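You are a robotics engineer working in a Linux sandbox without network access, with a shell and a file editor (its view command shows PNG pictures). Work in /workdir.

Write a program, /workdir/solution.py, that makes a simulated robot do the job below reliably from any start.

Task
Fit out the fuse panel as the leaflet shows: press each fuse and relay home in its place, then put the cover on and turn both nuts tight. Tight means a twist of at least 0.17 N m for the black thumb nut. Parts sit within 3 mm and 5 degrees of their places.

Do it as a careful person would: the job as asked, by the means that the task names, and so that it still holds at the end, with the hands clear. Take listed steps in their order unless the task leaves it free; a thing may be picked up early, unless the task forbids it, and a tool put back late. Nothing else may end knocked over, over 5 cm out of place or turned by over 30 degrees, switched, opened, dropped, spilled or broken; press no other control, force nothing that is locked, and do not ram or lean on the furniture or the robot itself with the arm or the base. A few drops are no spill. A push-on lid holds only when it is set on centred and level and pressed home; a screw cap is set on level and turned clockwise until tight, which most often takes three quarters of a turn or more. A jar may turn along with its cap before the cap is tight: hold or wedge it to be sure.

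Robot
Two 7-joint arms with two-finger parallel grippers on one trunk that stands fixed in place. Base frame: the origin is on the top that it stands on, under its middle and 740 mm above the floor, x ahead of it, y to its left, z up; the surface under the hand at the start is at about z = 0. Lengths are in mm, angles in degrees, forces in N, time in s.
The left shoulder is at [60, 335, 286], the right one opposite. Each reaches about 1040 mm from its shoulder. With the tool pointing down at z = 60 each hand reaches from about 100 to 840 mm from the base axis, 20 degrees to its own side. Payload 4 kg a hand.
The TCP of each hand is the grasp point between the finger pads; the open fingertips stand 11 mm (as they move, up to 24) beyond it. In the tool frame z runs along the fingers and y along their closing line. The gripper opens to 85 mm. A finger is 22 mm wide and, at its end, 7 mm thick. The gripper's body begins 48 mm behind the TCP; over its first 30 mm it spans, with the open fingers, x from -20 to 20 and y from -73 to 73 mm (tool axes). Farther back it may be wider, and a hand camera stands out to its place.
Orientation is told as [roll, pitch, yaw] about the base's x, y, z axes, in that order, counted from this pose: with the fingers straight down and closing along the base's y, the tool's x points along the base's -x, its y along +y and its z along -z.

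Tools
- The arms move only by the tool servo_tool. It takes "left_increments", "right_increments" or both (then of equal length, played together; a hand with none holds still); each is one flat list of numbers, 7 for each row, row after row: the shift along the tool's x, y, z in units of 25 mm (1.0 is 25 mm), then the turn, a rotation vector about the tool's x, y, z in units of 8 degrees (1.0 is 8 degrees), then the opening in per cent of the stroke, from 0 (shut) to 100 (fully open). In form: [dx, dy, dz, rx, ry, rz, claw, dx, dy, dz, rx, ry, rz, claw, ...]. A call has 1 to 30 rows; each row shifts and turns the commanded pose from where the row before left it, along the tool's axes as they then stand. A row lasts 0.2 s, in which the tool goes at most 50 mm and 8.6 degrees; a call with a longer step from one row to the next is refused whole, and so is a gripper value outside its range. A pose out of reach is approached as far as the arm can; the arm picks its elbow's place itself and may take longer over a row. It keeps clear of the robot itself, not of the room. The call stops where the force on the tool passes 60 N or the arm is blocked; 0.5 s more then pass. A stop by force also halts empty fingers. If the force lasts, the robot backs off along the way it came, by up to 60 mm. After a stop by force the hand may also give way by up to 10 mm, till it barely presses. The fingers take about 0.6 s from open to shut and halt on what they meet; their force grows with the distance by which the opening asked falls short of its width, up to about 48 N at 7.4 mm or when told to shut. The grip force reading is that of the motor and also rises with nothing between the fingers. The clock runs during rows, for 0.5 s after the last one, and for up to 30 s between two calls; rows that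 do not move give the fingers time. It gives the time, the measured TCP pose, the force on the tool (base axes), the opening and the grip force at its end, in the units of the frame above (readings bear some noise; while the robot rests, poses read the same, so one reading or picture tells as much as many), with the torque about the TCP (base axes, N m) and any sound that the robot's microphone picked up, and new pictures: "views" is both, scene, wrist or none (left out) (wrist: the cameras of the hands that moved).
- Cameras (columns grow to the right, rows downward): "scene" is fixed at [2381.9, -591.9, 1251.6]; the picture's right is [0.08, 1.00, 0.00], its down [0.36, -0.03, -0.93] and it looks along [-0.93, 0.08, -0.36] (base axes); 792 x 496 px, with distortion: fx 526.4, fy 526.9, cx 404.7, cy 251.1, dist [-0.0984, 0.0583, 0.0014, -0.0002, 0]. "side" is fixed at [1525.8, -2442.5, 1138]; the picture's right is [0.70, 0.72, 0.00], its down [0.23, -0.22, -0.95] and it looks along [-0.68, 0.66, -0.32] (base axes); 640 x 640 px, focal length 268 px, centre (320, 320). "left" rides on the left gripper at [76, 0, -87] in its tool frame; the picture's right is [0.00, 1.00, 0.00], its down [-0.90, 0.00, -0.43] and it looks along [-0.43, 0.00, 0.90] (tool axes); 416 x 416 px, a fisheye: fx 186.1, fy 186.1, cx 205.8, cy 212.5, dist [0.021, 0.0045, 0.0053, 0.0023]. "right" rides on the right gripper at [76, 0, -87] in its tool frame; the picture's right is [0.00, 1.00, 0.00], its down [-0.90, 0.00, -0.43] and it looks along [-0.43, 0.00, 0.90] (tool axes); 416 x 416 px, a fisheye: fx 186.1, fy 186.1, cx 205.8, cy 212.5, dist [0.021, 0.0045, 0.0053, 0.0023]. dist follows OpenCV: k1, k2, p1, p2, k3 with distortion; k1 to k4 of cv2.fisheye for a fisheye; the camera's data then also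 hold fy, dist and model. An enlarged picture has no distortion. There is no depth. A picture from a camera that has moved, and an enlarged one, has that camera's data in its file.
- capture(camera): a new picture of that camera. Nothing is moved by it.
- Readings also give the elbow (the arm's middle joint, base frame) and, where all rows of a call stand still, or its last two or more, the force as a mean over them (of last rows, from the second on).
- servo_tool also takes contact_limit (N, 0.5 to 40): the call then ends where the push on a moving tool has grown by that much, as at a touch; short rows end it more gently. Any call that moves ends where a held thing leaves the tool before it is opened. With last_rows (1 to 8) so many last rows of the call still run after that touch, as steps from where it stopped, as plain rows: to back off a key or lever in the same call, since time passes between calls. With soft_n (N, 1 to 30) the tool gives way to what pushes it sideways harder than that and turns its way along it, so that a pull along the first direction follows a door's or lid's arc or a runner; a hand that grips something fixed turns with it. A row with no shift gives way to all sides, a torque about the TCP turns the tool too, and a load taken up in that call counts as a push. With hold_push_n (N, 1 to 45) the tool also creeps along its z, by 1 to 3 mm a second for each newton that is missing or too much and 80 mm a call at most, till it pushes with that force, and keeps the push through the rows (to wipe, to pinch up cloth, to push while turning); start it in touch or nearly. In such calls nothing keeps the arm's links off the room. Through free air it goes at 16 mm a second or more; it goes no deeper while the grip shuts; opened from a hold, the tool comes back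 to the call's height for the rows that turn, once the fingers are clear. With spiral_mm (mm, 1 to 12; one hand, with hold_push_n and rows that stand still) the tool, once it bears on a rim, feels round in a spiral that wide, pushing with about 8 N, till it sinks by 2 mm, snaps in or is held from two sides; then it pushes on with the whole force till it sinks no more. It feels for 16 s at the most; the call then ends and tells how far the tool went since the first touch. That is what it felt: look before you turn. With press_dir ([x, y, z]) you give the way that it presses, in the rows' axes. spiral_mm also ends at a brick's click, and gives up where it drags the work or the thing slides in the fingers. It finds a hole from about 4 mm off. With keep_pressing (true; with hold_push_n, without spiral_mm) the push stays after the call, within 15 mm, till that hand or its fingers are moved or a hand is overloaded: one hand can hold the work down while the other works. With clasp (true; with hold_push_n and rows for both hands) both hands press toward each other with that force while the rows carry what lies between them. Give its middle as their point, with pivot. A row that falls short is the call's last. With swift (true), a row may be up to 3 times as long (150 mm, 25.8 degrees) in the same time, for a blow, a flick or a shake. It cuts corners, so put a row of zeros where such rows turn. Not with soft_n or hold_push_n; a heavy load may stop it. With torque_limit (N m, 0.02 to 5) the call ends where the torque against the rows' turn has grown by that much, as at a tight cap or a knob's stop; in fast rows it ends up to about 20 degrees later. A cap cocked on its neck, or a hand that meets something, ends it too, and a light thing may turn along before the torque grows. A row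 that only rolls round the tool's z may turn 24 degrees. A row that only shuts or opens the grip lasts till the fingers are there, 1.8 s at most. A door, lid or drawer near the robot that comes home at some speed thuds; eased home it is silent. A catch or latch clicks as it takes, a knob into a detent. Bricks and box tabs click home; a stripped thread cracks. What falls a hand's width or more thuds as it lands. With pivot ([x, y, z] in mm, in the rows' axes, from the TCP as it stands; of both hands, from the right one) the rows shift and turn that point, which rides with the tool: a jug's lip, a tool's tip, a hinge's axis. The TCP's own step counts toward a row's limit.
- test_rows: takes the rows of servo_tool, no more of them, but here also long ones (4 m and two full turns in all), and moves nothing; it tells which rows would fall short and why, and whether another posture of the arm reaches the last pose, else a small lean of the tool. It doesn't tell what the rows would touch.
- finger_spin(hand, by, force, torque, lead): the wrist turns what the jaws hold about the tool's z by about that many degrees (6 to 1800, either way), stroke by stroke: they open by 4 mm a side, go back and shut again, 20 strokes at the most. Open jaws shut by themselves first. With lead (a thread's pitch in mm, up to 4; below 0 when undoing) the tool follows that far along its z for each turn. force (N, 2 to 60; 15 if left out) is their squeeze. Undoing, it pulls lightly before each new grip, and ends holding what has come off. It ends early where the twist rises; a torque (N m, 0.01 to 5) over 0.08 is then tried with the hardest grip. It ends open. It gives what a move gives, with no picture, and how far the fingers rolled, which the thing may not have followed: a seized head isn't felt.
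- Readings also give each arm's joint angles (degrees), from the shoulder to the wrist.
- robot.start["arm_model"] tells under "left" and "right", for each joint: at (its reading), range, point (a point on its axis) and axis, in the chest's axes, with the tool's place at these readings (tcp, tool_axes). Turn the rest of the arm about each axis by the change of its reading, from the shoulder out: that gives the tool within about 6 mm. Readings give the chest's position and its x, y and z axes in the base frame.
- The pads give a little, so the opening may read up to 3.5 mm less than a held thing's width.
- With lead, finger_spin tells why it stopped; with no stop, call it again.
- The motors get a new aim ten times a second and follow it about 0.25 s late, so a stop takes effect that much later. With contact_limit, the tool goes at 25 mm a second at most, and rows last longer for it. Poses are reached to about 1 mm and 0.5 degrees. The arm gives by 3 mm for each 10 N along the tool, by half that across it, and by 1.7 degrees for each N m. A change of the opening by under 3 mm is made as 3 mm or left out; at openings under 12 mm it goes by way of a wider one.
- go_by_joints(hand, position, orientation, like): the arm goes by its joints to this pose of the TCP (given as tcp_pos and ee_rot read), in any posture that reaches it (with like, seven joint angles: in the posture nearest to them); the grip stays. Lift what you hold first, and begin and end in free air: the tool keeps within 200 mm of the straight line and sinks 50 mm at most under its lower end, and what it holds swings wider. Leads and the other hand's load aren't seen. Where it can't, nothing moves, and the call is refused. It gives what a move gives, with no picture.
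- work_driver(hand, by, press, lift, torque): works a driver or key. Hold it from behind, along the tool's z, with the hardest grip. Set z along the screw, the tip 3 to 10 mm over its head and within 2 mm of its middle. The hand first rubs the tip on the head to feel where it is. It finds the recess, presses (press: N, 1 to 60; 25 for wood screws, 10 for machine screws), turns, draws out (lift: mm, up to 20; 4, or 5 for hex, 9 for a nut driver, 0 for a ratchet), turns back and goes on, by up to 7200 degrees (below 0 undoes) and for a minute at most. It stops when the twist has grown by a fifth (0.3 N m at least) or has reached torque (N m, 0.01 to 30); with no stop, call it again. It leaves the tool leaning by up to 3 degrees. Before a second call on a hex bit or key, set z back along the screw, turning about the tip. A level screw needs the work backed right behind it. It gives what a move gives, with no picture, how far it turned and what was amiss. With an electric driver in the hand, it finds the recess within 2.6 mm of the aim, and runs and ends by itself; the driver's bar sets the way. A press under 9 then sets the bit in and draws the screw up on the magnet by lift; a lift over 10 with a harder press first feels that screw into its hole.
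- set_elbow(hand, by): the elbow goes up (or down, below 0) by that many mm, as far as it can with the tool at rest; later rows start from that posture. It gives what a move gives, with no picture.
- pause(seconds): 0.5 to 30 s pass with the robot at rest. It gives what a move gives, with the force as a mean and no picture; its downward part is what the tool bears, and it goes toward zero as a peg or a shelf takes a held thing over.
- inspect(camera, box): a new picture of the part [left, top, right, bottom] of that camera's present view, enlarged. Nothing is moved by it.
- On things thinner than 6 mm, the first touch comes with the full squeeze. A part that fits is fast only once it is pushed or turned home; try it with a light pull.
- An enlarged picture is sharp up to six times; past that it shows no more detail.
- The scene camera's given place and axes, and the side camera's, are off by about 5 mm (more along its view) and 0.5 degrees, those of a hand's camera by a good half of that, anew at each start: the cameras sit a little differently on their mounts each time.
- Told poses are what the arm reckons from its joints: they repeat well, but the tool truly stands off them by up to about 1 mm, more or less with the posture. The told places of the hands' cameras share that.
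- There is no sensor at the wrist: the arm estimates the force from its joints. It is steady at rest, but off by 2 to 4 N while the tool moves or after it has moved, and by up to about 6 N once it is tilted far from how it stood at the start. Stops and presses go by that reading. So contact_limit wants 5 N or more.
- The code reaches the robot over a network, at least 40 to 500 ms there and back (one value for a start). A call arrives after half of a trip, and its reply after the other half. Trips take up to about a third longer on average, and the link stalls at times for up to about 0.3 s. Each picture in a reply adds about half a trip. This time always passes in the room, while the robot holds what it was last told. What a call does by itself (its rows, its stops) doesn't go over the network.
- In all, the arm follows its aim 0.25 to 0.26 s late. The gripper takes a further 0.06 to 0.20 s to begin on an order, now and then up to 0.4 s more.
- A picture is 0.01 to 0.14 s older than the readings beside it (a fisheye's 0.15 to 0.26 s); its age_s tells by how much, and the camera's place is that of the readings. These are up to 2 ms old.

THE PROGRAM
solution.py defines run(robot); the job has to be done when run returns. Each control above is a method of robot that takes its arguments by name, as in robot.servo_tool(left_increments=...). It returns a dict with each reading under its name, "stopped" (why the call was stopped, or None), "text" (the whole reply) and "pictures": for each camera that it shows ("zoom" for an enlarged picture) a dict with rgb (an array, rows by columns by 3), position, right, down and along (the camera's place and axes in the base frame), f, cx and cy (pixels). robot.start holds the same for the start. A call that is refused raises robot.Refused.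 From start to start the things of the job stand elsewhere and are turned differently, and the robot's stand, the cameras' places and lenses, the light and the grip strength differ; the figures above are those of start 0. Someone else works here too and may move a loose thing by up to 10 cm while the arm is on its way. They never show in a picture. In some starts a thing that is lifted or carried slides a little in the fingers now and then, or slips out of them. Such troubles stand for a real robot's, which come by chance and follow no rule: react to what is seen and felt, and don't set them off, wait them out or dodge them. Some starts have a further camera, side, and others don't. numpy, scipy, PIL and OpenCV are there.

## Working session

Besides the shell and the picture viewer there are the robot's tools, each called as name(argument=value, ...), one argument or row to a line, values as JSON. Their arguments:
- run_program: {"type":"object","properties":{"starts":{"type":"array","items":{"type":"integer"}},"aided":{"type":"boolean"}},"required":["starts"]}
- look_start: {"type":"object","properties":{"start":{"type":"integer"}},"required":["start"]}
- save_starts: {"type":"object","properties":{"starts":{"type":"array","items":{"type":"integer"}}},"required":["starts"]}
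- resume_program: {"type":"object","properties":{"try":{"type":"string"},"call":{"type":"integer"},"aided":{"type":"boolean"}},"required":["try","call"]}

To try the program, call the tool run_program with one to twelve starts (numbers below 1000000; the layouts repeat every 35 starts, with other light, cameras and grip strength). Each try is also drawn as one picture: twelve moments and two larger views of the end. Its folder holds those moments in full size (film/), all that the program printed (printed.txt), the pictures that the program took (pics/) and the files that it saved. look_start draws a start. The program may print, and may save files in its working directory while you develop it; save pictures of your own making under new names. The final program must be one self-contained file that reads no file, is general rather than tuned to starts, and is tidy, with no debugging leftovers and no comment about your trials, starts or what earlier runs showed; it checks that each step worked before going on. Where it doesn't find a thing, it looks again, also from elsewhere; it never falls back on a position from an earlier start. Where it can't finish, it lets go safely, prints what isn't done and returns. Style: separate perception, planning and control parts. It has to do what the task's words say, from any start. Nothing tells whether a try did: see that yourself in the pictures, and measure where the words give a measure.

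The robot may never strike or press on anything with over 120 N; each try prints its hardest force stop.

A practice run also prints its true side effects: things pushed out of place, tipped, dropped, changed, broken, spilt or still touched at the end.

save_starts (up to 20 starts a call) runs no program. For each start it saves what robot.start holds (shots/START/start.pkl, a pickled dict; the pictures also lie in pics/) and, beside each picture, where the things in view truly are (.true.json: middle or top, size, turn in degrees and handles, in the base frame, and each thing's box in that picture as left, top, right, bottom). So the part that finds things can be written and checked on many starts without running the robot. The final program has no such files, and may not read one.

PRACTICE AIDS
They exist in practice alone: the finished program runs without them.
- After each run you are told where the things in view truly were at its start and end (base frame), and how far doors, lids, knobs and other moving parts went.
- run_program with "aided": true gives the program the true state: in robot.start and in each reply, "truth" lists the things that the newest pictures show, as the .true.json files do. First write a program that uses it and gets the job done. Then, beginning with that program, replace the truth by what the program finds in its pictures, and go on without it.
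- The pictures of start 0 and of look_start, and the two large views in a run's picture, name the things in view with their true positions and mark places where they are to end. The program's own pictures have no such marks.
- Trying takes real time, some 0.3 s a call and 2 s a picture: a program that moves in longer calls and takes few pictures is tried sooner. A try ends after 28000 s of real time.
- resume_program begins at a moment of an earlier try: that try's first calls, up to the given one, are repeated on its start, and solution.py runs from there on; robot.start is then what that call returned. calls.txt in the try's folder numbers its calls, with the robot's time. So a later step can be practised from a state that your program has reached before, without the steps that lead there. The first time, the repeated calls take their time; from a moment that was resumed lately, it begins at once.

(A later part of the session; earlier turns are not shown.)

```bash
cd /workdir; cat dev/src/f_job.py | head -520
```

```text
# ======================================================================================
# Control: the steps of the job
# ======================================================================================

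SURE = 0.4  # the score from which a measurement is believed
HOVER = 60.0
ATTEMPTS = 6
THREAD = 6.0  # how far a nut goes down from meeting the thread to being tight
PITCH = 1.0
STROKE = 56.0
TORQUE = 0.25  # N m


class Job:
    def __init__(self, robot):
        self.arms = self.right, self.left = Arm(robot, "right"), Arm(robot, "left")
        self.scene = Scene()
        self.surveys = 0
        self.doubted = np.eye(4)  # where a thing last seemed to be gone; if it is found there again, it is not
        self.upsets = 0  # the setbacks since both hands were last free and clear
        self.pending = None  # the step that is left to do on a thing that is in its seat, but not yet fast
        self.put_off = {}  # such steps, by their seats, while other seats are worked on

    def other(self, arm):
        return self.left if arm is self.right else self.right

    # ---- Getting about

    def postures(self, arm, path, opening, load=NOTHING):
        """Postures that touch nothing, from which the arm can take the tool along the path."""
        other = self.other(arm).chain
        obstacles = np.vstack([self.scene.obstacles(), other.body(other.home(), 0, NOTHING)])
        return [posture for posture in arm.chain.postures(path)
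                if clearance(arm.chain.body(posture, opening, load)[None], obstacles, MARGIN)[0] >= MARGIN]

    def reach(self, arm, path):
        """Go to the beginning of a path. Returns whether there was a free way."""
        other, opening = self.other(arm), max(arm.opening, arm.width)
        obstacles = np.vstack([self.scene.obstacles(), other.chain.body(other.joints, other.width, other.load)])
        for posture in self.postures(arm, path, opening, arm.load)[:3]:
            if way := find_way(arm.chain, arm.joints, posture, opening, arm.load, obstacles, arm.trail):
                for via in way[:-1]:
                    arm.swing_to(arm.chain.forward(via)[0], via)
                arm.swing_to(path[0], posture)
                return True
        return False

    def travel(self, arm, paths):
        """Go to the beginning of the first of the paths that can be reached. Returns its number."""
        for number, path in enumerate(paths[:60]):
            if self.reach(arm, path):
                return number
        raise Setback(f"no free way for the {arm.side} arm")

    def approach(self, arm, path, opening):
        """Take an empty hand, opened so wide, to the beginning of a path. Returns whether that is possible."""
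        if not self.postures(arm, path, opening):
            return False
        self.use(arm).open(opening)
        return self.reach(arm, path)

    def park(self, arm):
        homes = [arm.chain.forward(arm.chain.home(roll))[0] for roll in (np.clip(arm.joints[6], -120, 120), 0, 90)]
        if apart(arm.T, homes[0])[0] > 20:
            self.travel(arm, [[home] for home in homes])

    def use(self, arm):
        self.park(self.other(arm))
        return arm

    # ---- Looking

    def vantages(self, arm, targets, offset):
        options = vantages(arm.chain, arm.T, np.atleast_2d(targets), offset, self.scene.obstacles())
        return list(itertools.islice(options, 60))

    def watcher(self, targets, offsets, swap=False):
        """The arm whose camera is to look at the targets from the offsets: by preference the one on their side."""
        def drawbacks(arm):
            awkward = [next((cost for T, cost in self.vantages(arm, targets, offset)
                             if self.postures(arm, [T], FULL_OPENING)), 2000) for offset in offsets]
            far = arm.sign * (np.atleast_2d(targets)[:, 1].mean() - self.scene.panel[1, 3] - 10) < 0
            return np.mean(awkward) + 10 * max(arm.grey.max() - 225, 0) + far * (-300 if swap else 50)

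        return self.use(min(self.arms, key=drawbacks))

    def go_to_see(self, arm, targets, offset):
        self.travel(arm, [[T] for T, _ in self.vantages(arm, targets, offset)])
        if not arm.hold and arm.width < FULL_OPENING - 5:
            arm.open(FULL_OPENING)

    def calibrate(self, arm):
        """Find the panel, and from it where this arm's camera sits on its mount."""
        if self.use(arm).calibrated:
            return
        for about in np.array([(530, -60, 0), (640, -60, 0), (420, -60, 0), (530, 50, 0), (530, -170, 0)], float):
            self.go_to_see(arm, about, (-50, 60 * arm.sign, 320))
            for radius in (210, 130):
                panel, score = find_panel(arm.look(about, radius), about)
                about = panel[:3, 3] * (X + Y)
            if score < 0.3:
                continue
            panel, views = at_height(panel, 0), []
            inward = unit((arm.chain.shoulder - panel[:3, 3]) * (X + Y))
            for yaw, height, back in ((0, 190, 20), (0, 100, 0), (90, 120, 60), (180, 110, 90), (270, 120, 60)):
                spots = panel[:3, 3] + height * Z + np.outer([back, back + 30], inward)
                self.travel(arm, pose(spots, tool_axes(yaw * arm.sign))[:, None])
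                views.append(arm.look(panel[:3, 3] + SOCKET_HEIGHT * Z, 88))
            mount, panel, misfit = calibrate(views, panel)
            if misfit < 0.6:
                if self.scene.panel is None:
                    self.scene.panel = panel
                arm.mount, arm.base, arm.calibrated = mount, self.scene.panel @ inverse(panel), True
                arm.T, arm.aim = arm.base @ arm.T, arm.base @ arm.aim
                return
        raise Setback("the fuse panel is not to be seen")

    def find_leaflet(self):
        for swap in (False, True):
            middle, offsets = np.array([500, self.scene.panel[1, 3] + 230, 0]), grid([70, -110], [-190], [330])
            arm, views = self.watcher(middle, offsets, swap), []
            for offset in offsets:
                self.go_to_see(arm, middle, offset)
                views += [arm.look(middle + x * X, 150) for x in (-220, 0, 200)]
            self.scene.leaflet = find_leaflet(views, self.scene.panel)
            if self.scene.leaflet is not None:
                return

    def scan(self, arm, tiles, offset, height, before):
        """Note the things that lie round the given points, in place of those that were sighted there before."""
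        scene, sighted, cover = self.scene, [], LEAFLET[-2]
        self.go_to_see(arm, tiles, offset)
        for tile in tiles:
            view = arm.look(tile, 100)
            points = scene.floor(view, height)
            sighted += [thing for kind in LEAFLET if scene.wanted(kind) and kind is not cover
                        for thing in spot(view, kind, points)]
        if scene.wanted(cover) and all(thing.score < cover.sure for thing in scene.loose(cover)):
            view = arm.look(tiles.mean(0) + 70 * X, 280)
            sighted += spot_cover(view, cover, scene.floor(view, 1))
        scene.renew(lambda thing: thing in before and thing.kind is not cover
                    and np.abs(tiles - thing.T[:3, 3])[:, :2].max(1).min() < 65, sighted)

    def look_round(self, point):
        """Search the surroundings of a point, where something may have moved or fallen."""
        tiles = np.clip(point, (110, -330, 0), (850, 180, 0)) + grid([-70, 70], [-70, 70], [10])
        self.scan(self.watcher(tiles, [300 * Z]), tiles, 300 * Z, 30, self.scene.sighted)

    def survey(self):
        """Look the whole table over for the things that are still wanted, each time from elsewhere."""
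        aside = 70 * min(self.surveys, 1) * turn(Z, 135 * self.surveys) @ X
        height, before = 30 if self.surveys else 10, self.scene.sighted
        self.surveys += 1
        for y, rows in ((70, (20, 160, 300)), (-190, (-110, -250, -380))):
            arm = self.watcher(np.array([500, y, 0]), [290 * Z])
            for columns in ((90, 230), (370, 510), (650, 790, 930)):
                self.scan(arm, grid(columns, rows, [10]), aside + (0, y - rows[1], 290), height, before)

    def examine(self, thing, tries):
        """Look at a sighted thing closely, from three sides. Returns it as it is, if it is there."""
        target, radius = thing.T[:3, 3], thing.kind.form.radius + 18
        offsets = (125 + 0.7 * radius) * (Z - 0.45 * turn(Z, 40 * tries + np.array([0, 120, 240])) @ X)
        arm, views = self.watcher(target, offsets, swap=tries % 3 == 2), []
        for offset in offsets:
            self.go_to_see(arm, target, offset)
            views.append(arm.look(target, radius))
        seen = locate(thing, views)
        believed = bool(seen.score > thing.kind.sure)
        self.scene.renew(lambda old: old is thing or believed and apart(old.T, seen.T)[0] < 19, believed * [seen])
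        return seen if seen in self.scene.sighted else None

    def find(self, kind, passed_over):
        """A loose thing of the kind, measured closely; those passed over come last."""
        def tries(thing):
            return sum(length((thing.T - T)[:3, 3]) < 20 for T in passed_over)

        for _ in range(3):
            for _ in range(self.scene.wanted(kind) + 2):
                if not self.scene.loose(kind):
                    break
                thing = min(self.scene.loose(kind), key=lambda thing: tries(thing) + 9 * (thing.score < kind.sure))
                passed_over.append(thing.T)
                likely = thing.score > kind.sure
                thing.score *= 0.8  # so that a sighting which cannot be examined makes way for others
                if seen := self.examine(thing, tries(thing) - 1):
                    return seen
                if likely:
                    self.look_round(thing.T[:3, 3])
            self.survey()
        raise Setback(f"no {kind.name} is to be seen")

    def check_hold(self, arm, slack):
        """Measure how the thing sits between the jaws; if it is not within the slack, it may have slid."""
        kind, T = arm.hold.kind, arm.T @ arm.hold.T
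        if kind.form is COVER:
            ear = max(place(T, [(-110, 0, 55), (110, 0, 55)]), key=lambda point: point @ arm.T[:3, 0])
            views = [arm.look(ear, 150), arm.look(ear, 35)]
        else:
            views = [arm.look(T[:3, 3], kind.form.radius + 6)]
        seen, score = refine(kind.form.shape, kind.colour, T, views, slack, arm.T[:3, :3])
        if arm.hold.passable or kind.form is COVER:  # seen from its head, a part could seem to have tilted
            slid, slid_score = refine(kind.form.shape, kind.colour, T, views, np.maximum(slack, [5, 0, 5, 0, 12, 0]),
                                      arm.T[:3, :3])
            if slid_score > score + 0.1:
                seen, score = slid, slid_score
        if score > 0.2:
            arm.hold.T = inverse(arm.T) @ seen

    # ---- Getting hold of things

    def drag(self, thing):
        """Draw a thing to where the fingers have room round it."""
        options = drags(thing, [arm.chain for arm in self.arms], self.scene.obstacles(thing))
        for number, start, end in itertools.islice(options, 200):
            arm = self.arms[number]
            if self.approach(arm, [start @ pose(-HOVER * Z), start, end], 0):
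                break
        else:
            raise Setback(f"the fingers cannot get at the {thing.kind.name}")
        shift = (end - start)[:3, 3]
        arm.settle(shifted(start, 8 * Z), fingertip(0) * Z, tolerance=1)
        arm.feel(-16 * Z, 6)
        arm.rub(shift, 6)
        self.scene.renew(lambda old: old is thing, [Thing(thing.kind, shifted(thing.T, shift))])
        arm.move(shifted(arm.aim, 10 * Z))
        arm.move(arm.aim @ pose(-HOVER * Z))

    def pick(self, thing, seat):
        """Pick a thing up and return the arm that has it. Without room for the fingers, only move it."""
        def detour(number, hold):
            arm = self.arms[number]
            direct = hold.upright and arm.serves(seat) or hold.passable and self.other(arm).serves(seat)
            far = arm.sign * (self.scene.panel[1, 3] + 10 - thing.T[1, 3])
            awkward = (5 * (not hold.upright and not hold.passable) + 6 * (hold.T[2, 2] < -0.75)
                       + 9 * (form is NUT and hold.T[2, 2] < 0.45))
            return 7 * (not direct) + awkward + np.clip(far / 50, 0, 3)

        form = thing.kind.form
        options = grasps(thing, [arm.chain for arm in self.arms], self.scene.obstacles(thing), detour)
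        for number, T, opening, hold in itertools.islice(options, 60):
            arm = self.arms[number]
            if self.approach(arm, [T @ pose(-HOVER * Z), T, shifted(T, HOVER * Z)], max(opening, 40)):
                break
        else:
            return self.drag(thing)
        view = arm.look(thing.T[:3, 3], form.radius + 10)
        seen, score = refine(form.shape, thing.kind.colour, thing.T, [view], [1.5, 1.5, 0.1, 0.1, 0.1, 0.5])
        if score > 0.15:
            T = shifted(T, (seen - thing.T)[:3, 3])
        elif not arm.dazzled and apart(thing.T, self.doubted)[0] > 4:
            self.doubted = thing.T
            raise Setback(f"the {thing.kind.name} is no longer where it was")
        depth = fingertip(opening) - place(hold.boxes[0], cuboid(1, 1, 1))[:, 2].min() + 4
        arm.opening = opening
        arm.settle(T @ pose(-depth * Z), fingertip(opening) * Z, tolerance=(opening - hold.width) / 10)
        if arm.feel(depth * T[:3, 2], 8, step=4) and apart(arm.T, T)[0] > 3.5:
            raise Setback(f"the fingers met something beside the {thing.kind.name}")
        hold.T = shifted(hold.T, (inverse(arm.T) @ T)[:3, 3] * (X + Z))
        arm.shut(hold, 0.55 * hold.width, opening - 1)
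        if arm.feel(HOVER / 2 * Z, 25, 5):
            arm.open(opening)
            raise Setback(f"the {thing.kind.name} is stuck")
        self.scene.take(thing)
        arm.feel(HOVER / 2 * Z, 25, 5)
        return arm

    def set_down(self, arm):
        """Lay the held thing on a free spot, from where it can be taken in a better way."""
        hold = arm.hold
        chains = [other.chain for other in self.arms] if hold.kind.form in PLUGS else [self.right.chain]
        spots = set_downs(hold, arm.T, arm.chain, chains, self.scene.obstacles())
        self.travel(self.use(arm), np.stack([shifted(spots, HOVER * Z), spots, spots @ pose(-HOVER * Z)], 1))
        arm.feel(-(HOVER + 8) * Z, 6, step=4)
        self.scene.renew(lambda old: False, [Thing(hold.kind, arm.T @ hold.T)])
        arm.open(arm.width + (6 if hold.width < 15 else 14))
        arm.move(arm.aim @ pose(-HOVER * Z))

    def hand_over(self, giver, seat):
        """Pass the held part to the other hand, which takes it by its head. Returns whether it could."""
        taker, form = self.other(giver), giver.hold.kind.form
        stations = grid([420, 490], [self.scene.panel[1, 3] - 130], [90, 140])
        for giving, taking, hold in handovers(giver.hold, giver.sign, stations):
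            giver_path, taker_path = [giving, giving @ pose(-100 * Z)], [taking @ pose(-120 * Z), taking]
            if (self.postures(giver, giver_path, giver.width) and self.postures(taker, taker_path, hold.width)
                    and any(self.postures(taker, path, hold.width) for path in self.descents(hold, seat))):
                break
        else:
            return False
        self.travel(giver, [giver_path])
        before = giver.hold.T
        self.check_hold(giver, [2, 0.2, 1.5, 3 if form is FLASHER else 0.5, 4, 1])
        if giver.hold.T[2, 2] > 0.32:
            return False
        square = pose(giver.hold.T[:3, 3], swing(before[:3, 2], giver.hold.T[:3, 2]) @ before[:3, :3])
        taking = giver.T @ square @ inverse(hold.T)
        self.travel(taker, [[taking @ pose(-120 * Z), taking]])
        taker.opening = hold.width + 16
        taker.move(taking @ pose(-26 * Z))
        if taker.feel(26 * taking[:3, 2], 9, step=4) and apart(taker.T, taking)[0] > 4:
            raise Setback("the hands met at the hand-over")
        hold.T = inverse(taker.T) @ giver.T @ giver.hold.T
        hold.T[1, 3] = 0
        taker.shut(hold, hold.width - 3.5, hold.width + 1.5)
        giver.open(giver.hold.width + 12)
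        giver.move(giver.aim @ pose(-45 * Z))
        T = taker.T @ hold.T
        seen, score = refine(form.shape, "any", T, [giver.look(T[:3, 3], 36)],
                             [1.5, 1.5, 1.5, 0.5, 5, 8 if form is FLASHER else 0.5], taker.T[:3, :3])
        if score > SURE:
            hold.T = inverse(taker.T) @ seen
            hold.T[1, 3] = 0
        giver.move(giver.aim @ pose(-55 * Z))
        self.park(giver)
        return True

    def fetch(self, kind, seat, passed_over):
        """Get a thing of the kind into a hand that can take it to the seat. Returns that arm."""
        for _ in range(5):
            arm = self.pick(self.find(kind, passed_over), seat)
            if not arm:
                continue
            if arm.hold.upright and arm.serves(seat):
                return arm
            if arm.hold.passable and self.other(arm).serves(seat) and self.hand_over(arm, seat):
                return self.other(arm)
            self.set_down(arm)
        raise Setback(f"no good hold on the {kind.name}")

    # ---- Fitting

    def descents(self, hold, seat):
        """The tool's paths from above the seat into it; best first."""
        tools = seatings(hold, seat, self.scene.fixed()) @ inverse(hold.T)
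        twists = [tools @ pose(R=turn(Z, angle)) for angle in (-70, 70) if hold.kind.form is NUT]
        return np.stack([shifted(tools, HOVER * Z), tools, *twists], 1)

    def offer(self, arm, seat):
        """Hold the thing just over its seat, as this hand's camera sees both. Returns the seat as seen."""
        hold, form = arm.hold, arm.hold.kind.form
        paths = self.descents(hold, seat)
        seat = paths[self.travel(arm, paths), 1] @ hold.T
        if form.socket:
            view = arm.look(place(seat, form.socket.corners).mean(0), 30)
            seen, score = refine(form.socket, None, seat, [view], [1.5, 1.5, 0.05, 0.05, 0.05, 0.1])
            if score > SURE:
                seat = shifted(seat, (seen - seat)[:3, 3])
        self.check_hold(arm, [1.5, 0.3, 1.5, 0.5, 1, 0.5])
        arm.settle(shifted(seat, (form.stroke + 4) * Z) @ inverse(hold.T), place(hold.boxes[-1], [X + Z, Z - X]))
        return seat

    def note_done(self, arm, kind, seat):
        """Note that a thing is fast in its seat, and lift the hand off it."""
        self.scene.seated.append(Thing(kind, seat))
        self.pending = None
        if arm.hold:
            arm.open(arm.hold.width + (20 if kind.form is COVER else 5))
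        arm.move(shifted(arm.T, HOVER * Z))

    def plug_in(self, arm, seat):
        """Press the held fuse or relay into its seat. It is home when it snaps in."""
        hold, form = arm.hold, arm.hold.kind.form
        for _ in range(2):
            seat = self.offer(arm, seat)
            arm.feel(-(form.stroke + 12) * Z, 10)
            if arm.proud(seat) > form.stroke - 2.5:
                arm.feel_round(4, 12)
            if arm.proud(seat) < form.stroke - 1:
                arm.press(15 if form is FLASHER else 36)  # pushed hard, a round can would tilt between the pads
            if arm.snapped:
                return self.note_done(arm, hold.kind, seat)
            if arm.proud(seat) < form.stroke - 3:
                self.pending = partial(self.press_home, arm, hold, seat)
                arm.open(hold.width + 5)
                return arm.move(shifted(arm.T, HOVER * Z))
            arm.feel(HOVER * Z, 40, 5)
        raise Setback(f"the {hold.kind.name} did not go into its seat")

    def press_home(self, arm, hold, seat):
        """Press on the head of a part in its seat with the shut fingers. If it jams, draw it out again."""
        form, grip = hold.kind.form, seat @ inverse(hold.T)
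        on_head = pose(seat[:3, 3] + (bulk(form.boxes[0])[2] + fingertip(0)) * Z, upright(grip[:3, :3]))
        self.use(arm).open(0)
        self.travel(arm, [[shifted(on_head, HOVER / 2 * Z), on_head]])
        arm.settle(shifted(on_head, (form.stroke + 4) * Z), fingertip(0) * Z)
        if not arm.feel(-(form.stroke + 12) * Z, 8) and (arm.T - on_head)[2, 3] < -4:
            self.pending = None
            raise Setback(f"the {hold.kind.name} has fallen from its seat")
        if arm.press(50, rocking=3) or (arm.T - on_head)[2, 3] < 1.5:
            return self.note_done(arm, hold.kind, seat)
        grip = shifted(grip, (arm.T - on_head)[2, 3] * Z)
        arm.move(shifted(grip, HOVER * Z))
        arm.open(hold.width + 7)
        arm.feel(-HOVER * Z, 8, step=4)
        arm.shut(hold, hold.width - 3.5, hold.width + 1.5)
        if arm.feel(HOVER * Z, 40, 5):
            arm.open(hold.width + 5)
        else:
            self.pending = None
        raise Setback(f"the {hold.kind.name} jammed in its seat")

    def put_cover(self, arm, seat):
        """Lower the cover with its ears over the studs."""
        for _ in range(3):
            seat = self.offer(arm, seat)
            arm.feel(-(COVER.stroke + 14) * Z, 8)
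            if arm.proud(seat) > 2.5:
                arm.feel_round(3, 12)
                arm.feel(-(COVER.stroke + 12) * Z, 12)
            if arm.proud(seat) < 2.5:
                return self.note_done(arm, arm.hold.kind, seat)
            arm.feel(HOVER * Z, 40, 5)
        raise Setback("the cover did not go over the studs")

    def put_nut(self, arm, seat):
        """Slip the held nut over the tip of its stud."""
        for _ in range(3):
            seat = self.offer(arm, seat)
            arm.feel(-(NUT.stroke + 6) * Z, 6)
            if arm.proud(seat) > THREAD + 1.5:
                arm.feel_round(3, 8)
            self.check_hold(arm, [1, 0.3, 3, 0.5, 3, 0.5])
            if -3 < arm.proud(seat) - THREAD < 2:
                self.pending = partial(self.tighten, arm, arm.hold.kind, pose(seat[:3, 3], upright(arm.T[:3, :3])))
                return arm.open(arm.width + 8)
            arm.feel(HOVER * Z, 40, 5)
        raise Setback("the thumb nut did not go over its stud")

    def tighten(self, arm, kind, seat):
        """Turn the nut on the stud in strokes so short that the fingers clear the cover, until it is tight."""
        def measure(height):
            view = arm.look(seat[:3, 3], 26)
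            seen, score = refine(NUT.shape, "black", shifted(seat, height * Z), [view], [0.2, 0.2, 2, 0.5, 0.5, 0.1])
            return (seen - seat)[2, 3] if score > 0.2 else height

        grip = seat @ pose((NUT.hold - fingertip(NUT.pinches[0].width)) * Z, turn(Z, -STROKE / 2))
        height, firm = THREAD, 0
        if apart(arm.T, grip)[0] > 20:
            self.use(arm).open(NUT.pinches[0].width + 10)
            self.travel(arm, [[shifted(grip, HOVER * Z), grip, grip @ pose(R=turn(Z, STROKE))]])
            height = measure(THREAD / 2)
        for stroke in range(int(2 * THREAD / PITCH * 360 / STROKE)):
            arm.settle(shifted(grip, height * Z), fingertip(0) * Z, tolerance=0.8)
            if stroke % 8 == 7 or firm:
                height = measure(height)
            if firm == 2:
                break
            arm.call(arm.robot.finger_spin, hand=arm.side, by=STROKE, torque=TORQUE, lead=PITCH)
            arm.aim = arm.T
            if "nothing" in arm.text:
                self.pending = None
                raise Setback("the thumb nut has come off its stud")
            firm = firm + 1 if "rose to the torque" in arm.text else 0
            height = max(height - PITCH * STROKE / 360, 0)
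        if firm < 2 or height > 2.5:
            raise Setback("the thumb nut did not come tight")
        self.note_done(arm, kind, seat)

    # ---- The whole job

    def recover(self):
        """Get both hands free and clear after a setback, and see what has changed under them."""
        trouble = [arm.T[:3, 3] for arm in self.arms if arm.T[2, 3] < 250]
        for arm in sorted(self.arms, key=lambda arm: bool(arm.hold)):
            arm.aim = arm.T
            if arm.hold and self.upsets < 3:
                self.set_down(arm)
            elif arm.hold or self.upsets == 1 and arm.T[2, 3] < 170:
                if arm.hold:
                    arm.feel(-arm.T[2, 3] * Z, 8, step=4)
                arm.open(arm.width + 6)
                arm.feel(-HOVER * arm.T[:3, 2], 30, 5)
        if trouble and self.surveys:
            self.look_round(trouble[-1])

    def persist(self, step):
        """Try a step again after each setback, but not for ever. Returns whether it worked."""
        for _ in range(ATTEMPTS):
            try:
                if self.upsets:
                    self.recover()
                self.upsets = 0
                step()
                return True
            except Setback as setback:
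                self.upsets += 1
                print(f"Setback: {setback}.")
        return False

    def make_room(self, space):
        """Move away the loose nuts that lie in or near a space."""
        self.look_round(self.scene.panel[:3, 3])
        for tries in range(ATTEMPTS):
            nuts = [nut for nut in self.scene.loose(LEAFLET[-1]) if clearance(nut.boxes[None], space, 20)[0] < 20]
            if nuts and (nut := self.examine(nuts[0], tries)) and (arm := self.pick(nut, self.scene.panel)):
                self.set_down(arm)

    def fit(self, kind, seat):
        """Put a thing of the kind in its seat."""
        def step():
            if not self.pending and self.scene.wanted(kind) == wanted:
                put(self.fetch(kind, seat, passed_over), seat)
            if self.pending:
                self.pending()

        put = {COVER: self.put_cover, NUT: self.put_nut}.get(kind.form, self.plug_in)
        wanted, passed_over, self.pending = self.scene.wanted(kind), [], self.put_off.get(seat.tobytes())
        if kind.form is COVER:
            self.persist(partial(self.make_room, seat @ COVER.boxes))
        self.persist(step)
        self.put_off[seat.tobytes()] = self.pending

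    def prepare(self):
        for arm in self.arms:
            arm.move(at_height(arm.T, 345))
        for arm in self.arms:
            self.calibrate(arm)
        self.find_leaflet()
        self.survey()

    def work(self):
```

```bash
cd /workdir; cp -r runs/046_start136 runs/046_start146 runs/046_start154 runs/046_start128 keep/; sed -n 520,541p dev/src/f_job.py; cat dev/src/d_plan.py
```

```text
    def work(self):
        """Fit the relays and fuses, then the cover, then the nuts; what fails gets a second turn within its stage."""
        for stage in (PLUGS, [COVER], [NUT]):
            kinds = [kind for kind in LEAFLET if kind.form in stage]
            for kind in 2 * kinds:
                for seat in self.scene.vacant(kind):
                    self.fit(kind, seat)
            if any(map(self.scene.wanted, kinds)):
                return

    def withdraw(self):
        for arm in self.arms:
            self.park(arm)


def run(robot):
    job = Job(robot)
    if job.persist(job.prepare):
        job.work()
    job.persist(job.withdraw)
    missing = [f"{count} x {kind.name}" for kind in LEAFLET if (count := job.scene.wanted(kind))]
    print("Not done: " + ", ".join(missing) if missing else "The panel is fitted out, covered and screwed tight.")
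# ======================================================================================
# Planning: reach, clearance, viewpoints and grasps
# ======================================================================================

FULL_OPENING = 85.0
CAMERA = np.array([76.0, 0.0, -87.0])
MARGIN = 10.0  # the gap that a travelling arm keeps
NOTHING = np.zeros((0, 4, 4))
WRIST = np.array([0.0, 0.0, -310.0])
TUCKED = [14, 0, 86, 0, 80]  # joints 2 to 6 with the hand high and pointing down
PALM = np.array([box(22, 76, (-115, -62)), box(46, 50, (-350, -65)), box((-66, 0), 28, (-185, -100)),
                 box((0, 110), 25, (-150, -80))])
FINGER = np.array([box(11, (0, 7), (-38, 0)), box(7.5, (0, 11), (-22, -6)), box(8, (0, 13.5), (-42, -22)),
                   box(20, (0, 36), (-62, -41)), box(20, (0, 45), (-85, -62))])


def fingertip(opening):
    """How far the fingertips stand beyond the TCP; they swing on links."""
    return np.sqrt(57.15**2 - (np.asarray(opening) / 2 - 5.4) ** 2) - 32.85


def hand_boxes(T, opening):
    """The hand as a row of boxes, for each of a stack of tool poses."""
    opening = np.broadcast_to(opening, len(T))
    finger = pose(np.outer(opening / 2, Y) + np.outer(fingertip(opening), Z))[:, None] @ FINGER
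    return np.concatenate([T[:, None] @ PALM, T[:, None] @ finger, T[:, None] @ spins(2)[1] @ finger], 1)


class Chain:
    """The joints of one arm."""

    def __init__(self, model, chest):
        self.rest = np.array(model["at"], float)
        self.low, self.high = np.array(model["range"], float).T
        self.points = place(chest, model["point"])
        self.axes = unit(np.array(model["axis"], float) @ chest[:3, :3].T)
        self.tool = chest @ pose(model["tcp"], rotation(rotvec(np.transpose(model["tool_axes"]))))
        self.shoulder = self.points[1]

    def forward(self, joints):
        """The tool's pose, and a point and the direction of each joint's axis."""
        R, p, points, axes = np.eye(3), np.zeros(3), [], []
        for point, axis, own in zip(self.points, self.axes, turn(self.axes, joints - self.rest)):
            points.append(R @ point + p)
            axes.append(R @ axis)
            R = R @ own
            p = points[-1] - R @ point
        return pose(p, R) @ self.tool, np.array(points), np.array(axes)

    def solve(self, joints, goal, aside=0 * Z, offset=0.0):
        """The joint angles near the given ones that reach the goal, with the elbow at an offset along aside."""
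        for _ in range(12):
            tool, points, axes = self.forward(joints)
            error = np.r_[difference(goal, tool) * [1, 1, 1, 5, 5, 5], offset - (points[3] - self.shoulder) @ aside]
            if length(error) < 0.5:
                return joints
            elbow = np.radians(np.cross(axes, points[3] - points)) @ aside * (np.arange(7) < 3)
            J = np.vstack([np.radians(np.cross(axes, tool[:3, 3] - points)).T, 5 * axes.T, elbow])
            step = J.T @ np.linalg.solve(J @ J.T + 0.05 * np.eye(7), error)
            joints = joints + step / max(length(step) / 40, 1)
        return None

    def can_follow(self, joints, path):
        """Whether the tool can go on from a posture through the poses."""
        for goal in path:
            joints = self.solve(joints, goal)
            if joints is None or self.room(joints).min() < 4:
                return False
        return True

    def facing(self, T):
        """The level direction from the shoulder to the wrist, and the first joint's angle for it."""
        outward = unit((place(T, WRIST) - self.shoulder) * (X + Y))
        return outward, self.axes[0, 2] * heading(outward)

    def postures(self, path):
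        """Joint angles in which to begin a path; first those with the elbow up and room to move."""
        outward, swivel = self.facing(path[0])
        seed = np.array([swivel, 30, 0, 80, 0, 70, 0])
        tool, _, axes = self.forward(seed)
        seed[6] = difference(path[0], tool)[3:] @ axes[6]
        found = []
        for offset in (0, 70, 140, 210, -70, -140):
            joints = self.solve(seed, path[0], np.sign(self.shoulder[1]) * np.cross(Z, outward), offset)
            if joints is not None:
                joints = (joints + 180) % 360 - 180
                if self.can_follow(joints, path):
                    found.append((np.sum(1 / self.room(joints)) + abs(offset - 10) / 9000, joints))
        return [joints for _, joints in sorted(found, key=lambda option: option[0])]

    def retreats(self, joints):
        """Postures near the given one in which the hand is farther from the table."""
        T = self.forward(joints)[0]
        raised = [self.solve(joints, goal) for goal in (T @ pose(-90 * Z), shifted(T, 50 * Z), shifted(T, 140 * Z))]
        tucked = [np.r_[swivel, TUCKED, joints[6]] for swivel in (self.facing(T)[1], 40 * np.sign(self.shoulder[1]))]
        return [posture for posture in raised + tucked if posture is not None and self.room(posture).min() > 2]

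    def home(self, roll=0):
        """The posture in which the arm is out of the other's way."""
        return np.r_[-8, TUCKED, roll]

    def room(self, joints):
        return np.minimum(joints - self.low, self.high - joints)

    def stretch(self, T):
        return length(place(T, WRIST) - self.shoulder)

    def reaches(self, T):
        return (self.stretch(T) > 285) & (self.stretch(T) < 724)

    def discomfort(self, T):
        """How far the wrist is outside the space in which the arm moves with ease."""
        bearing = angle_between((place(T, WRIST) - self.shoulder) * (X + Y), X)
        return np.maximum(self.stretch(T) - 680, 0) + 6 * np.maximum(bearing - 65, 0)

    def body(self, joints, opening, load):
        """Boxes round the arm, the hand and the load, which is given in the tool's frame."""
        tool, points, _ = self.forward(joints)
        links = [pose(a, swing(Z, b - a)) @ box(48, 48, (-30, length(b - a) + 30))
                 for a, b in (points[[1, 3]], points[[3, 5]])]
        return np.vstack([links, hand_boxes(tool[None], opening)[0], tool @ load])


@dataclass
class Scene:
    """What is known of the table."""
    panel: np.ndarray = None
    leaflet: np.ndarray = None
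    sighted: list = field(default_factory=list)  # loose things, false sightings among them; best first
    seated: list = field(default_factory=list)

    def vacant(self, kind):
        return [seat for seat in self.panel @ kind.seats if all(apart(seat, thing.T)[0] > 12 for thing in self.seated)]

    def wanted(self, kind):
        return len(kind.seats) - sum(thing.kind is kind for thing in self.seated)

    def loose(self, kind):
        return [thing for thing in self.sighted if thing.kind is kind][:self.wanted(kind)]

    def renew(self, outdated, sighted=()):
        """Forget the sightings that are outdated and add new ones, but none of what is in a seat."""
        def loose(thing):
            studs = [] if thing.kind.form is FUSE else self.panel @ STUDS @ pose(18 * Z)
            return all(length((thing.T - T)[:3, 3] * (1, 1, 0.6)) > 13
                       for T in (*studs, *(other.T for other in self.seated)))

        self.sighted = distinct([*itertools.filterfalse(outdated, self.sighted), *filter(loose, sighted)])

    def take(self, thing):
        """Forget a thing that has been picked up, and with it the spare sightings of its kind."""
        others = [other for other in self.loose(thing.kind) if other is not thing]
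        self.renew(lambda old: old.kind is thing.kind and old not in others)

    def fixed(self):
        """Boxes round all that stays where it is; the table comes first."""
        boxes = [TABLE[None], TRUNK, *(thing.boxes for thing in self.seated)]
        if self.panel is not None:
            boxes.append(self.panel @ FIXTURES)
        if self.leaflet is not None:
            boxes.append(self.leaflet @ EASEL)
        return np.vstack(boxes)

    def obstacles(self, without=None):
        return np.vstack([self.fixed(), *(thing.boxes for kind in LEAFLET for thing in self.loose(kind)
                                          if thing is not without)])

    def floor(self, view, height):
        """The points in view, of the table and of the fixtures below a height, where a loose thing may lie."""
        points = grid(np.arange(-48, 1100, 6), np.arange(-440, 400, 6), [0])
        points[:, 2] = floor_under(points, np.vstack([self.panel @ FIXTURES, TRUNK]))
        points = points[(points[:, 2] < height) & view.pixels(points)[2]]
        for screen in (*MOUNTS, *(NOTHING if self.leaflet is None else self.leaflet @ EASEL)):
            points = points[~hidden(points + 8 * Y, view.T[:3, 3], screen)]
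        return points


def find_way(chain, joints, goal, opening, load, obstacles, trail):
    """Postures that lead to the goal posture without touching anything and well above the table; none if it fails.

    The trail holds the postures by which the arm came, and by which it may have to go back.
    """
    def gaps(track):
        return clearance(np.array([chain.body(posture, opening, load) for posture in track]), obstacles, MARGIN)

    @cache
    def free(a, b):
        count = int(np.abs(nodes[b] - nodes[a]) @ [0.4, 0.4, 0.15, 0.3, 0.15, 0.15, 0.06]) + 2
        easing = 3 * np.arange(count) - 1
        needed = np.minimum(ends.get(a, np.inf) + easing, ends.get(b, np.inf) + easing[::-1])
        return np.all(gaps(np.linspace(nodes[a], nodes[b], count)) >= np.minimum(needed, MARGIN))

    obstacles = np.vstack([obstacles, shifted(TABLE, 30 * Z)[None]])
    nodes = np.array([joints, goal, *chain.retreats(joints), *chain.retreats(goal), *trail])
    ends = dict(enumerate(gaps(nodes[:2])))
    costs = 20 + np.abs(nodes[:, None] - nodes).max(-1)
    while (previous := dijkstra(costs, indices=0, return_predecessors=True)[1])[1] >= 0:
        way = [1]
        while way[0]:
            way.insert(0, previous[way[0]])
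        blocked = next((leg for leg in zip(way, way[1:]) if not free(*leg)), None)
        if not blocked:
            return list(nodes[way[1:]])
        costs[blocked] = np.inf
    return []


def vantages(chain, now, targets, offset, obstacles):
    """Tool poses that give the camera a free view of the targets from about the offset, and their costs; best first."""
    target = targets.mean(0)
    outward = unit((target - chain.shoulder) * (X + Y))
    across = np.cross(outward, Z)
    yaw_now = heading(-upright(now[:3, :3])[:, 0])
    back, aside, lean, yaw = grid(np.arange(-120, 480, 40), np.arange(-100, 101, 50), np.arange(-20, 61, 20),
                                  [yaw_now, 0, 90, 180, 270]).T
    R = turn(across, lean) @ turn(Z, yaw) @ DOWN
    eyes = target + offset - np.outer(back, outward) + np.outer(aside, across)
    T = pose(eyes - R @ CAMERA, R)
    x, y, z = np.einsum("kni,nij->jkn", targets[:, None] - eyes, R)
    usable = np.all((np.abs(x) < 0.5 * z) & (np.abs(y) < z), 0) & chain.reaches(T)
    cost = (np.hypot(back, aside) + 0.6 * np.abs(lean) + 0.15 * np.abs((yaw - yaw_now + 180) % 360 - 180)
            + 30 * np.mean((x < -0.3 * z) | (np.abs(y) > 0.8 * z), 0))
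    order = np.flatnonzero(usable)[np.argsort(cost[usable])]
    for some in np.array_split(order, len(order) // 100 + 1):
        sight = eyes[some] - target
        beams = pose(target + 0.65 * sight, swing(Z, sight) * (1 + np.outer(0.35 * length(sight), Z))[:, None])
        free = ((clearance(hand_boxes(T[some], FULL_OPENING), obstacles, 15) >= 15)
                & (clearance(beams[:, None], obstacles, 5) >= 5))
        yield from zip(T[some[free]], cost[some[free]])


@dataclass(eq=False)
class Hold:
    """A thing between the jaws: its kind, its pose in the tool's frame, and the opening that it leaves."""
    kind: Kind
    T: np.ndarray
    width: float
    square: bool = True  # whether the pads lie flat on it

    @property
    def boxes(self):
        return self.T @ self.kind.form.boxes

    @property
    def upright(self):
        """Whether it can go into its seat as it is held."""
        return self.square and self.T[2, 2] > (0.95 if self.kind.form in PLUGS else 0.99)

    @property
    def endwise(self):
        """Whether one pad bears on the tips of its contacts."""
        return self.kind.form in PLUGS and abs(self.T[1, 2]) > 0.9

    @property
    def sideways(self):
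        """Whether it points so far aside that a second hand at its head clears this one and its camera."""
        across, _, along = self.T[:3, 2]
        return abs(across) > 0.82 and along < 0.24 + 0.05 * across

    @property
    def passable(self):
        """Whether the other hand can reach its head, with one finger between those that hold it."""
        return self.square and self.sideways and self.width > 23 and self.kind.form in PLUGS


def grasps(thing, chains, obstacles, detour):
    """Ways to pick the thing up, best first: the arm's number, the tool's pose, the opening and the hold.

    detour(number, hold) is the cost of getting from such a hold to the thing's seat.
    """
    flip, lean, skew = grid([-1, 1], [0, -15, 15, -30, 30, -45, 45, -58, 58, -70, 70], range(9)).T
    skew = np.vstack([np.outer([0, 15, -15, 30, -30, 42, -42], Z), 12 * X, -12 * X])[skew.astype(int)]
    depths = [-9, -6, -4, -2, -1, -0.3, 1, 1.7, 2.4, 3.2, 4.8, 6.5, 9]
    offsets = grid(np.arange(-9, 10, 3), [-1.5, 0, 1.5], depths, [7, 3.5, 2])
    tips, margin = offsets[:, :3], offsets[:, 3]
    corners = place(thing.boxes, cuboid(1, 1, 1)).reshape(-1, 3)
    attitudes, costs = [], []
    for pinch in thing.kind.form.pinches:
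        frame = thing.T @ pinch.frame
        middle, across = frame[:3, 3], frame[:3, 1]
        if abs(across[2]) > 0.75:
            continue
        z = turn(across, lean) @ unit(across[2] * across - Z)
        y = np.outer(flip, across)
        for square, twist in zip(np.stack([np.cross(y, z), y, z], -1), skew):
            R = square @ rotation(twist)
            u, _, w = (pinch.contacts @ frame[:3, :3].T @ square).T
            depth = tips[:, 2:] - w - pinch.width / 2 * np.radians(abs(twist[0]))
            covered = np.mean(np.clip(depth / 3, 0, 1) * np.clip((12 - np.abs(u - tips[:, :1])) / 3, 0, 1), 1)
            span = max(pinch.width, 2 * np.abs((corners - middle) @ R[:, 1]).max() * twist.any())
            squares_up = abs(twist[2]) < 20 and not (twist[0] and thing.kind.form is NUT)
            hold = Hold(thing.kind, inverse(pose(middle, square)) @ thing.T, pinch.width, squares_up)
            cost = (np.where(covered > pinch.share, 10 * (1 - covered), np.inf) + np.abs(tips) @ [0.2, 0.3, 0.1]
                    + (angle_between(R[:, 2], -Z) / 20) ** 2 + length(twist) / 5 + (7 - margin) / 7)
            for number, chain in enumerate(chains):
                if chain.reaches(pose(middle - 15 * R[:, 2], R)):
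                    attitudes.append((number, pose(middle, R), span, hold))
                    costs.append(np.where(span + 2 * margin <= FULL_OPENING, cost + detour(number, hold), np.inf))
    if not attitudes:
        return
    numbers, frames, spans, holds = zip(*attitudes)
    frames, spans, widths = np.array(frames), np.array(spans), np.array([hold.width for hold in holds])
    costs = np.ravel(costs)
    order = np.argsort(costs)[:min(np.isfinite(costs).sum(), 150000)]
    near = obstacles[clearance(obstacles[:, None], pose(thing.T[:3, 3])[None], 350) < 350]
    waiting, given = [], set()
    for first in range(0, len(order), 600):
        batch = order[first:first + 600]
        i, j = np.divmod(batch, len(offsets))
        T = frames[i] @ pose(tips[j] - np.outer(fingertip(widths[i]), Z))
        opening = spans[i] + 2 * margin[j]
        free = np.flatnonzero(clearance(hand_boxes(T, widths[i]), near, 0.7) >= 0.7)
        room = clearance(hand_boxes(shifted(T[free], 2 * Z), opening[free]), np.vstack([near, thing.boxes]), 3)
        waiting += [(costs[batch[k]] + 1.5 * (3 - gap) ** 2, i[k], j[k], T[k], opening[k])
                    for k, gap in zip(free, room) if gap > 0.2]
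        waiting.sort(key=lambda option: option[0], reverse=True)
        while waiting and (waiting[-1][0] <= costs[batch[-1]] or batch[-1] == order[-1]):
            _, i, j, T, opening = waiting.pop()
            if i not in given:
                given.add(i)
                held = shifted(holds[i].T, fingertip(widths[i]) * Z - tips[j] * (X + Z))
                yield numbers[i], T, opening, Hold(thing.kind, held, widths[i], holds[i].square)


def drags(thing, chains, obstacles):
    """Ways to draw a thing into the open with the shut fingers on its top: the arm's number and two tool poses."""
    form, middle = thing.kind.form, thing.T[:3, 3]
    shifts = np.vstack([reach * spins(24)[:, :3, 0] for reach in (20, 35, 50, 70, 90, 120)])
    stages = np.linspace(0, 1, 17)[:, None, None] * shifts
    room = clearance(shifted(thing.boxes, stages.reshape(-1, 1, 3) + 1.5 * Z), obstacles[1:], 30).reshape(17, -1)
    squeeze = np.maximum(min(room[0, 0], 0) - room, 0)
    remoteness = np.min([chain.discomfort(pose(middle + shifts + 20 * Z, DOWN)) for chain in chains], 0)
    cost = length(shifts) / 7 - room[-1] + 3 * squeeze.max(0) + 4 * squeeze.mean(0) + remoteness / 6

    lean, bearing, yaw = grid([0, 15, 30, 42, 55], np.arange(0, 360, 30), np.arange(0, 360, 30))[132:].T
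    R = turn(turn(Z, bearing) @ X, lean) @ turn(Z, yaw) @ DOWN
    tips = place(pose(R=R), cuboid(11, 7, [fingertip(0)]))
    weights = np.exp(tips[..., 2].min(1, keepdims=True) - tips[..., 2])
    touch = np.c_[np.einsum("nk,nki->ni", weights / weights.sum(1)[:, None], tips)[:, :2], tips[..., 2].min(1)]
    top = {FLASHER: 15 * Z, COVER: -60 * X - 9 * Z}.get(form, Z / np.abs(inverse(thing.boxes[0])[:3, 2]).max())
    T = pose(middle + top - touch, R)
    for shift in shifts[np.argsort(cost)[:8]]:
        gap = np.min([clearance(hand_boxes(shifted(T, share * shift), 0), obstacles, 4)
                      for share in np.linspace(0, 1, 7)], 0)
        for i in np.argsort(lean / 10 - gap):
            for number, chain in enumerate(chains):
                if gap[i] > 0.5 and chain.reaches(T[i]):
                    yield number, T[i], shifted(T[i], shift)


def set_downs(hold, now, chain, chains, obstacles):
    """Tool poses that lay the held thing on a free spot of the table; best first."""
    form = hold.kind.form
    stands = form is COVER or form is NUT and hold.T[2, 2] > 0.3
    faces = [Z] if stands else spins({FUSE: 2, RELAY: 4}.get(form, 36))[:, :3, 1]
    down = max(faces @ hold.T[:3, :3].T, key=lambda face: face[2])
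    if form is FUSE and hold.width < 15:
        down = turn(X, 28) @ Z  # where the hand cannot lay it flat, it is left to tip over the rest of the way
    elif down[2] < 0.3:
        down = turn(Y, -55) @ Z
    lying = spins(12) @ pose(R=turn(X, 180) @ swing(down, Z) @ hold.T[:3, :3])
    height = -place(lying[0] @ form.boxes, cuboid(1, 1, 1))[..., 2].min()
    spots = grid(np.arange(240, 760, 40), np.arange(-320, 160, 20), [height])
    poses = shifted(lying, spots[:, None]).reshape(-1, 4, 4)
    tools = poses @ inverse(hold.T)
    above = pose(poses[:, :3, 3] + 80 * Z, DOWN)
    cost = (length(tools[:, :3, 3] - now[:3, 3]) + angle_between(tools[:, :3, 0], now[:3, 0]) / 2
            + 2 * chain.discomfort(tools) + sum(10 * np.maximum(other.stretch(above) - 640, 0) for other in chains))
    usable = chain.reaches(tools) & (clearance(poses[:, None] @ form.boxes, obstacles[1:], 28) >= 28)
    tools = tools[usable][np.argsort(cost[usable])][:400]
    return tools[clearance(hand_boxes(tools, min(hold.width + 12, FULL_OPENING)), obstacles[1:], 8) >= 8]


def handovers(hold, side, stations):
    """Ways to pass a part on: the giver's pose, the taker's pose and the taker's hold. side: the giver's, in y."""
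    form = hold.kind.form
    across = unit(np.cross(Z, hold.T[1, :3]))
    pinch = max(form.pinches, key=lambda pinch: abs(pinch.frame[:3, 1] @ across))
    if form in (FUSE, RELAY):
        across = pinch.frame[:3, 1]
    aims = [unit(side * Y - Z), unit(-side * Y - Z)]
    R = Rotation.align_vectors(aims, [hold.T[:3, 2], Z])[0].as_matrix()
    for station in stations:
        giver = pose(station - R @ hold.T[:3, 3], R)
        for y in (across, -across):
            grip = pose((form.hold - fingertip(pinch.width)) * Z, np.c_[np.cross(y, Z), y, Z])
            yield giver, giver @ hold.T @ grip, Hold(hold.kind, inverse(grip), pinch.width)


def seatings(hold, seat, obstacles):
    """The headings of a seat at which the fingers have room to let go; most room first."""
    seats = seat @ spins(hold.kind.form.ways)
    if hold.kind.form is NUT:  # any heading fits, so it is the hand that takes the seat's
        seats = seat @ spins(2) @ pose(R=swing(hold.T[:3, 2], Z) @ hold.T[:3, :3])
    room = clearance(hand_boxes(shifted(seats @ inverse(hold.T), 4 * Z), hold.width + 4), obstacles, 4)
    return seats[np.argsort(-room)[:np.sum(room > 0.5)]]
```

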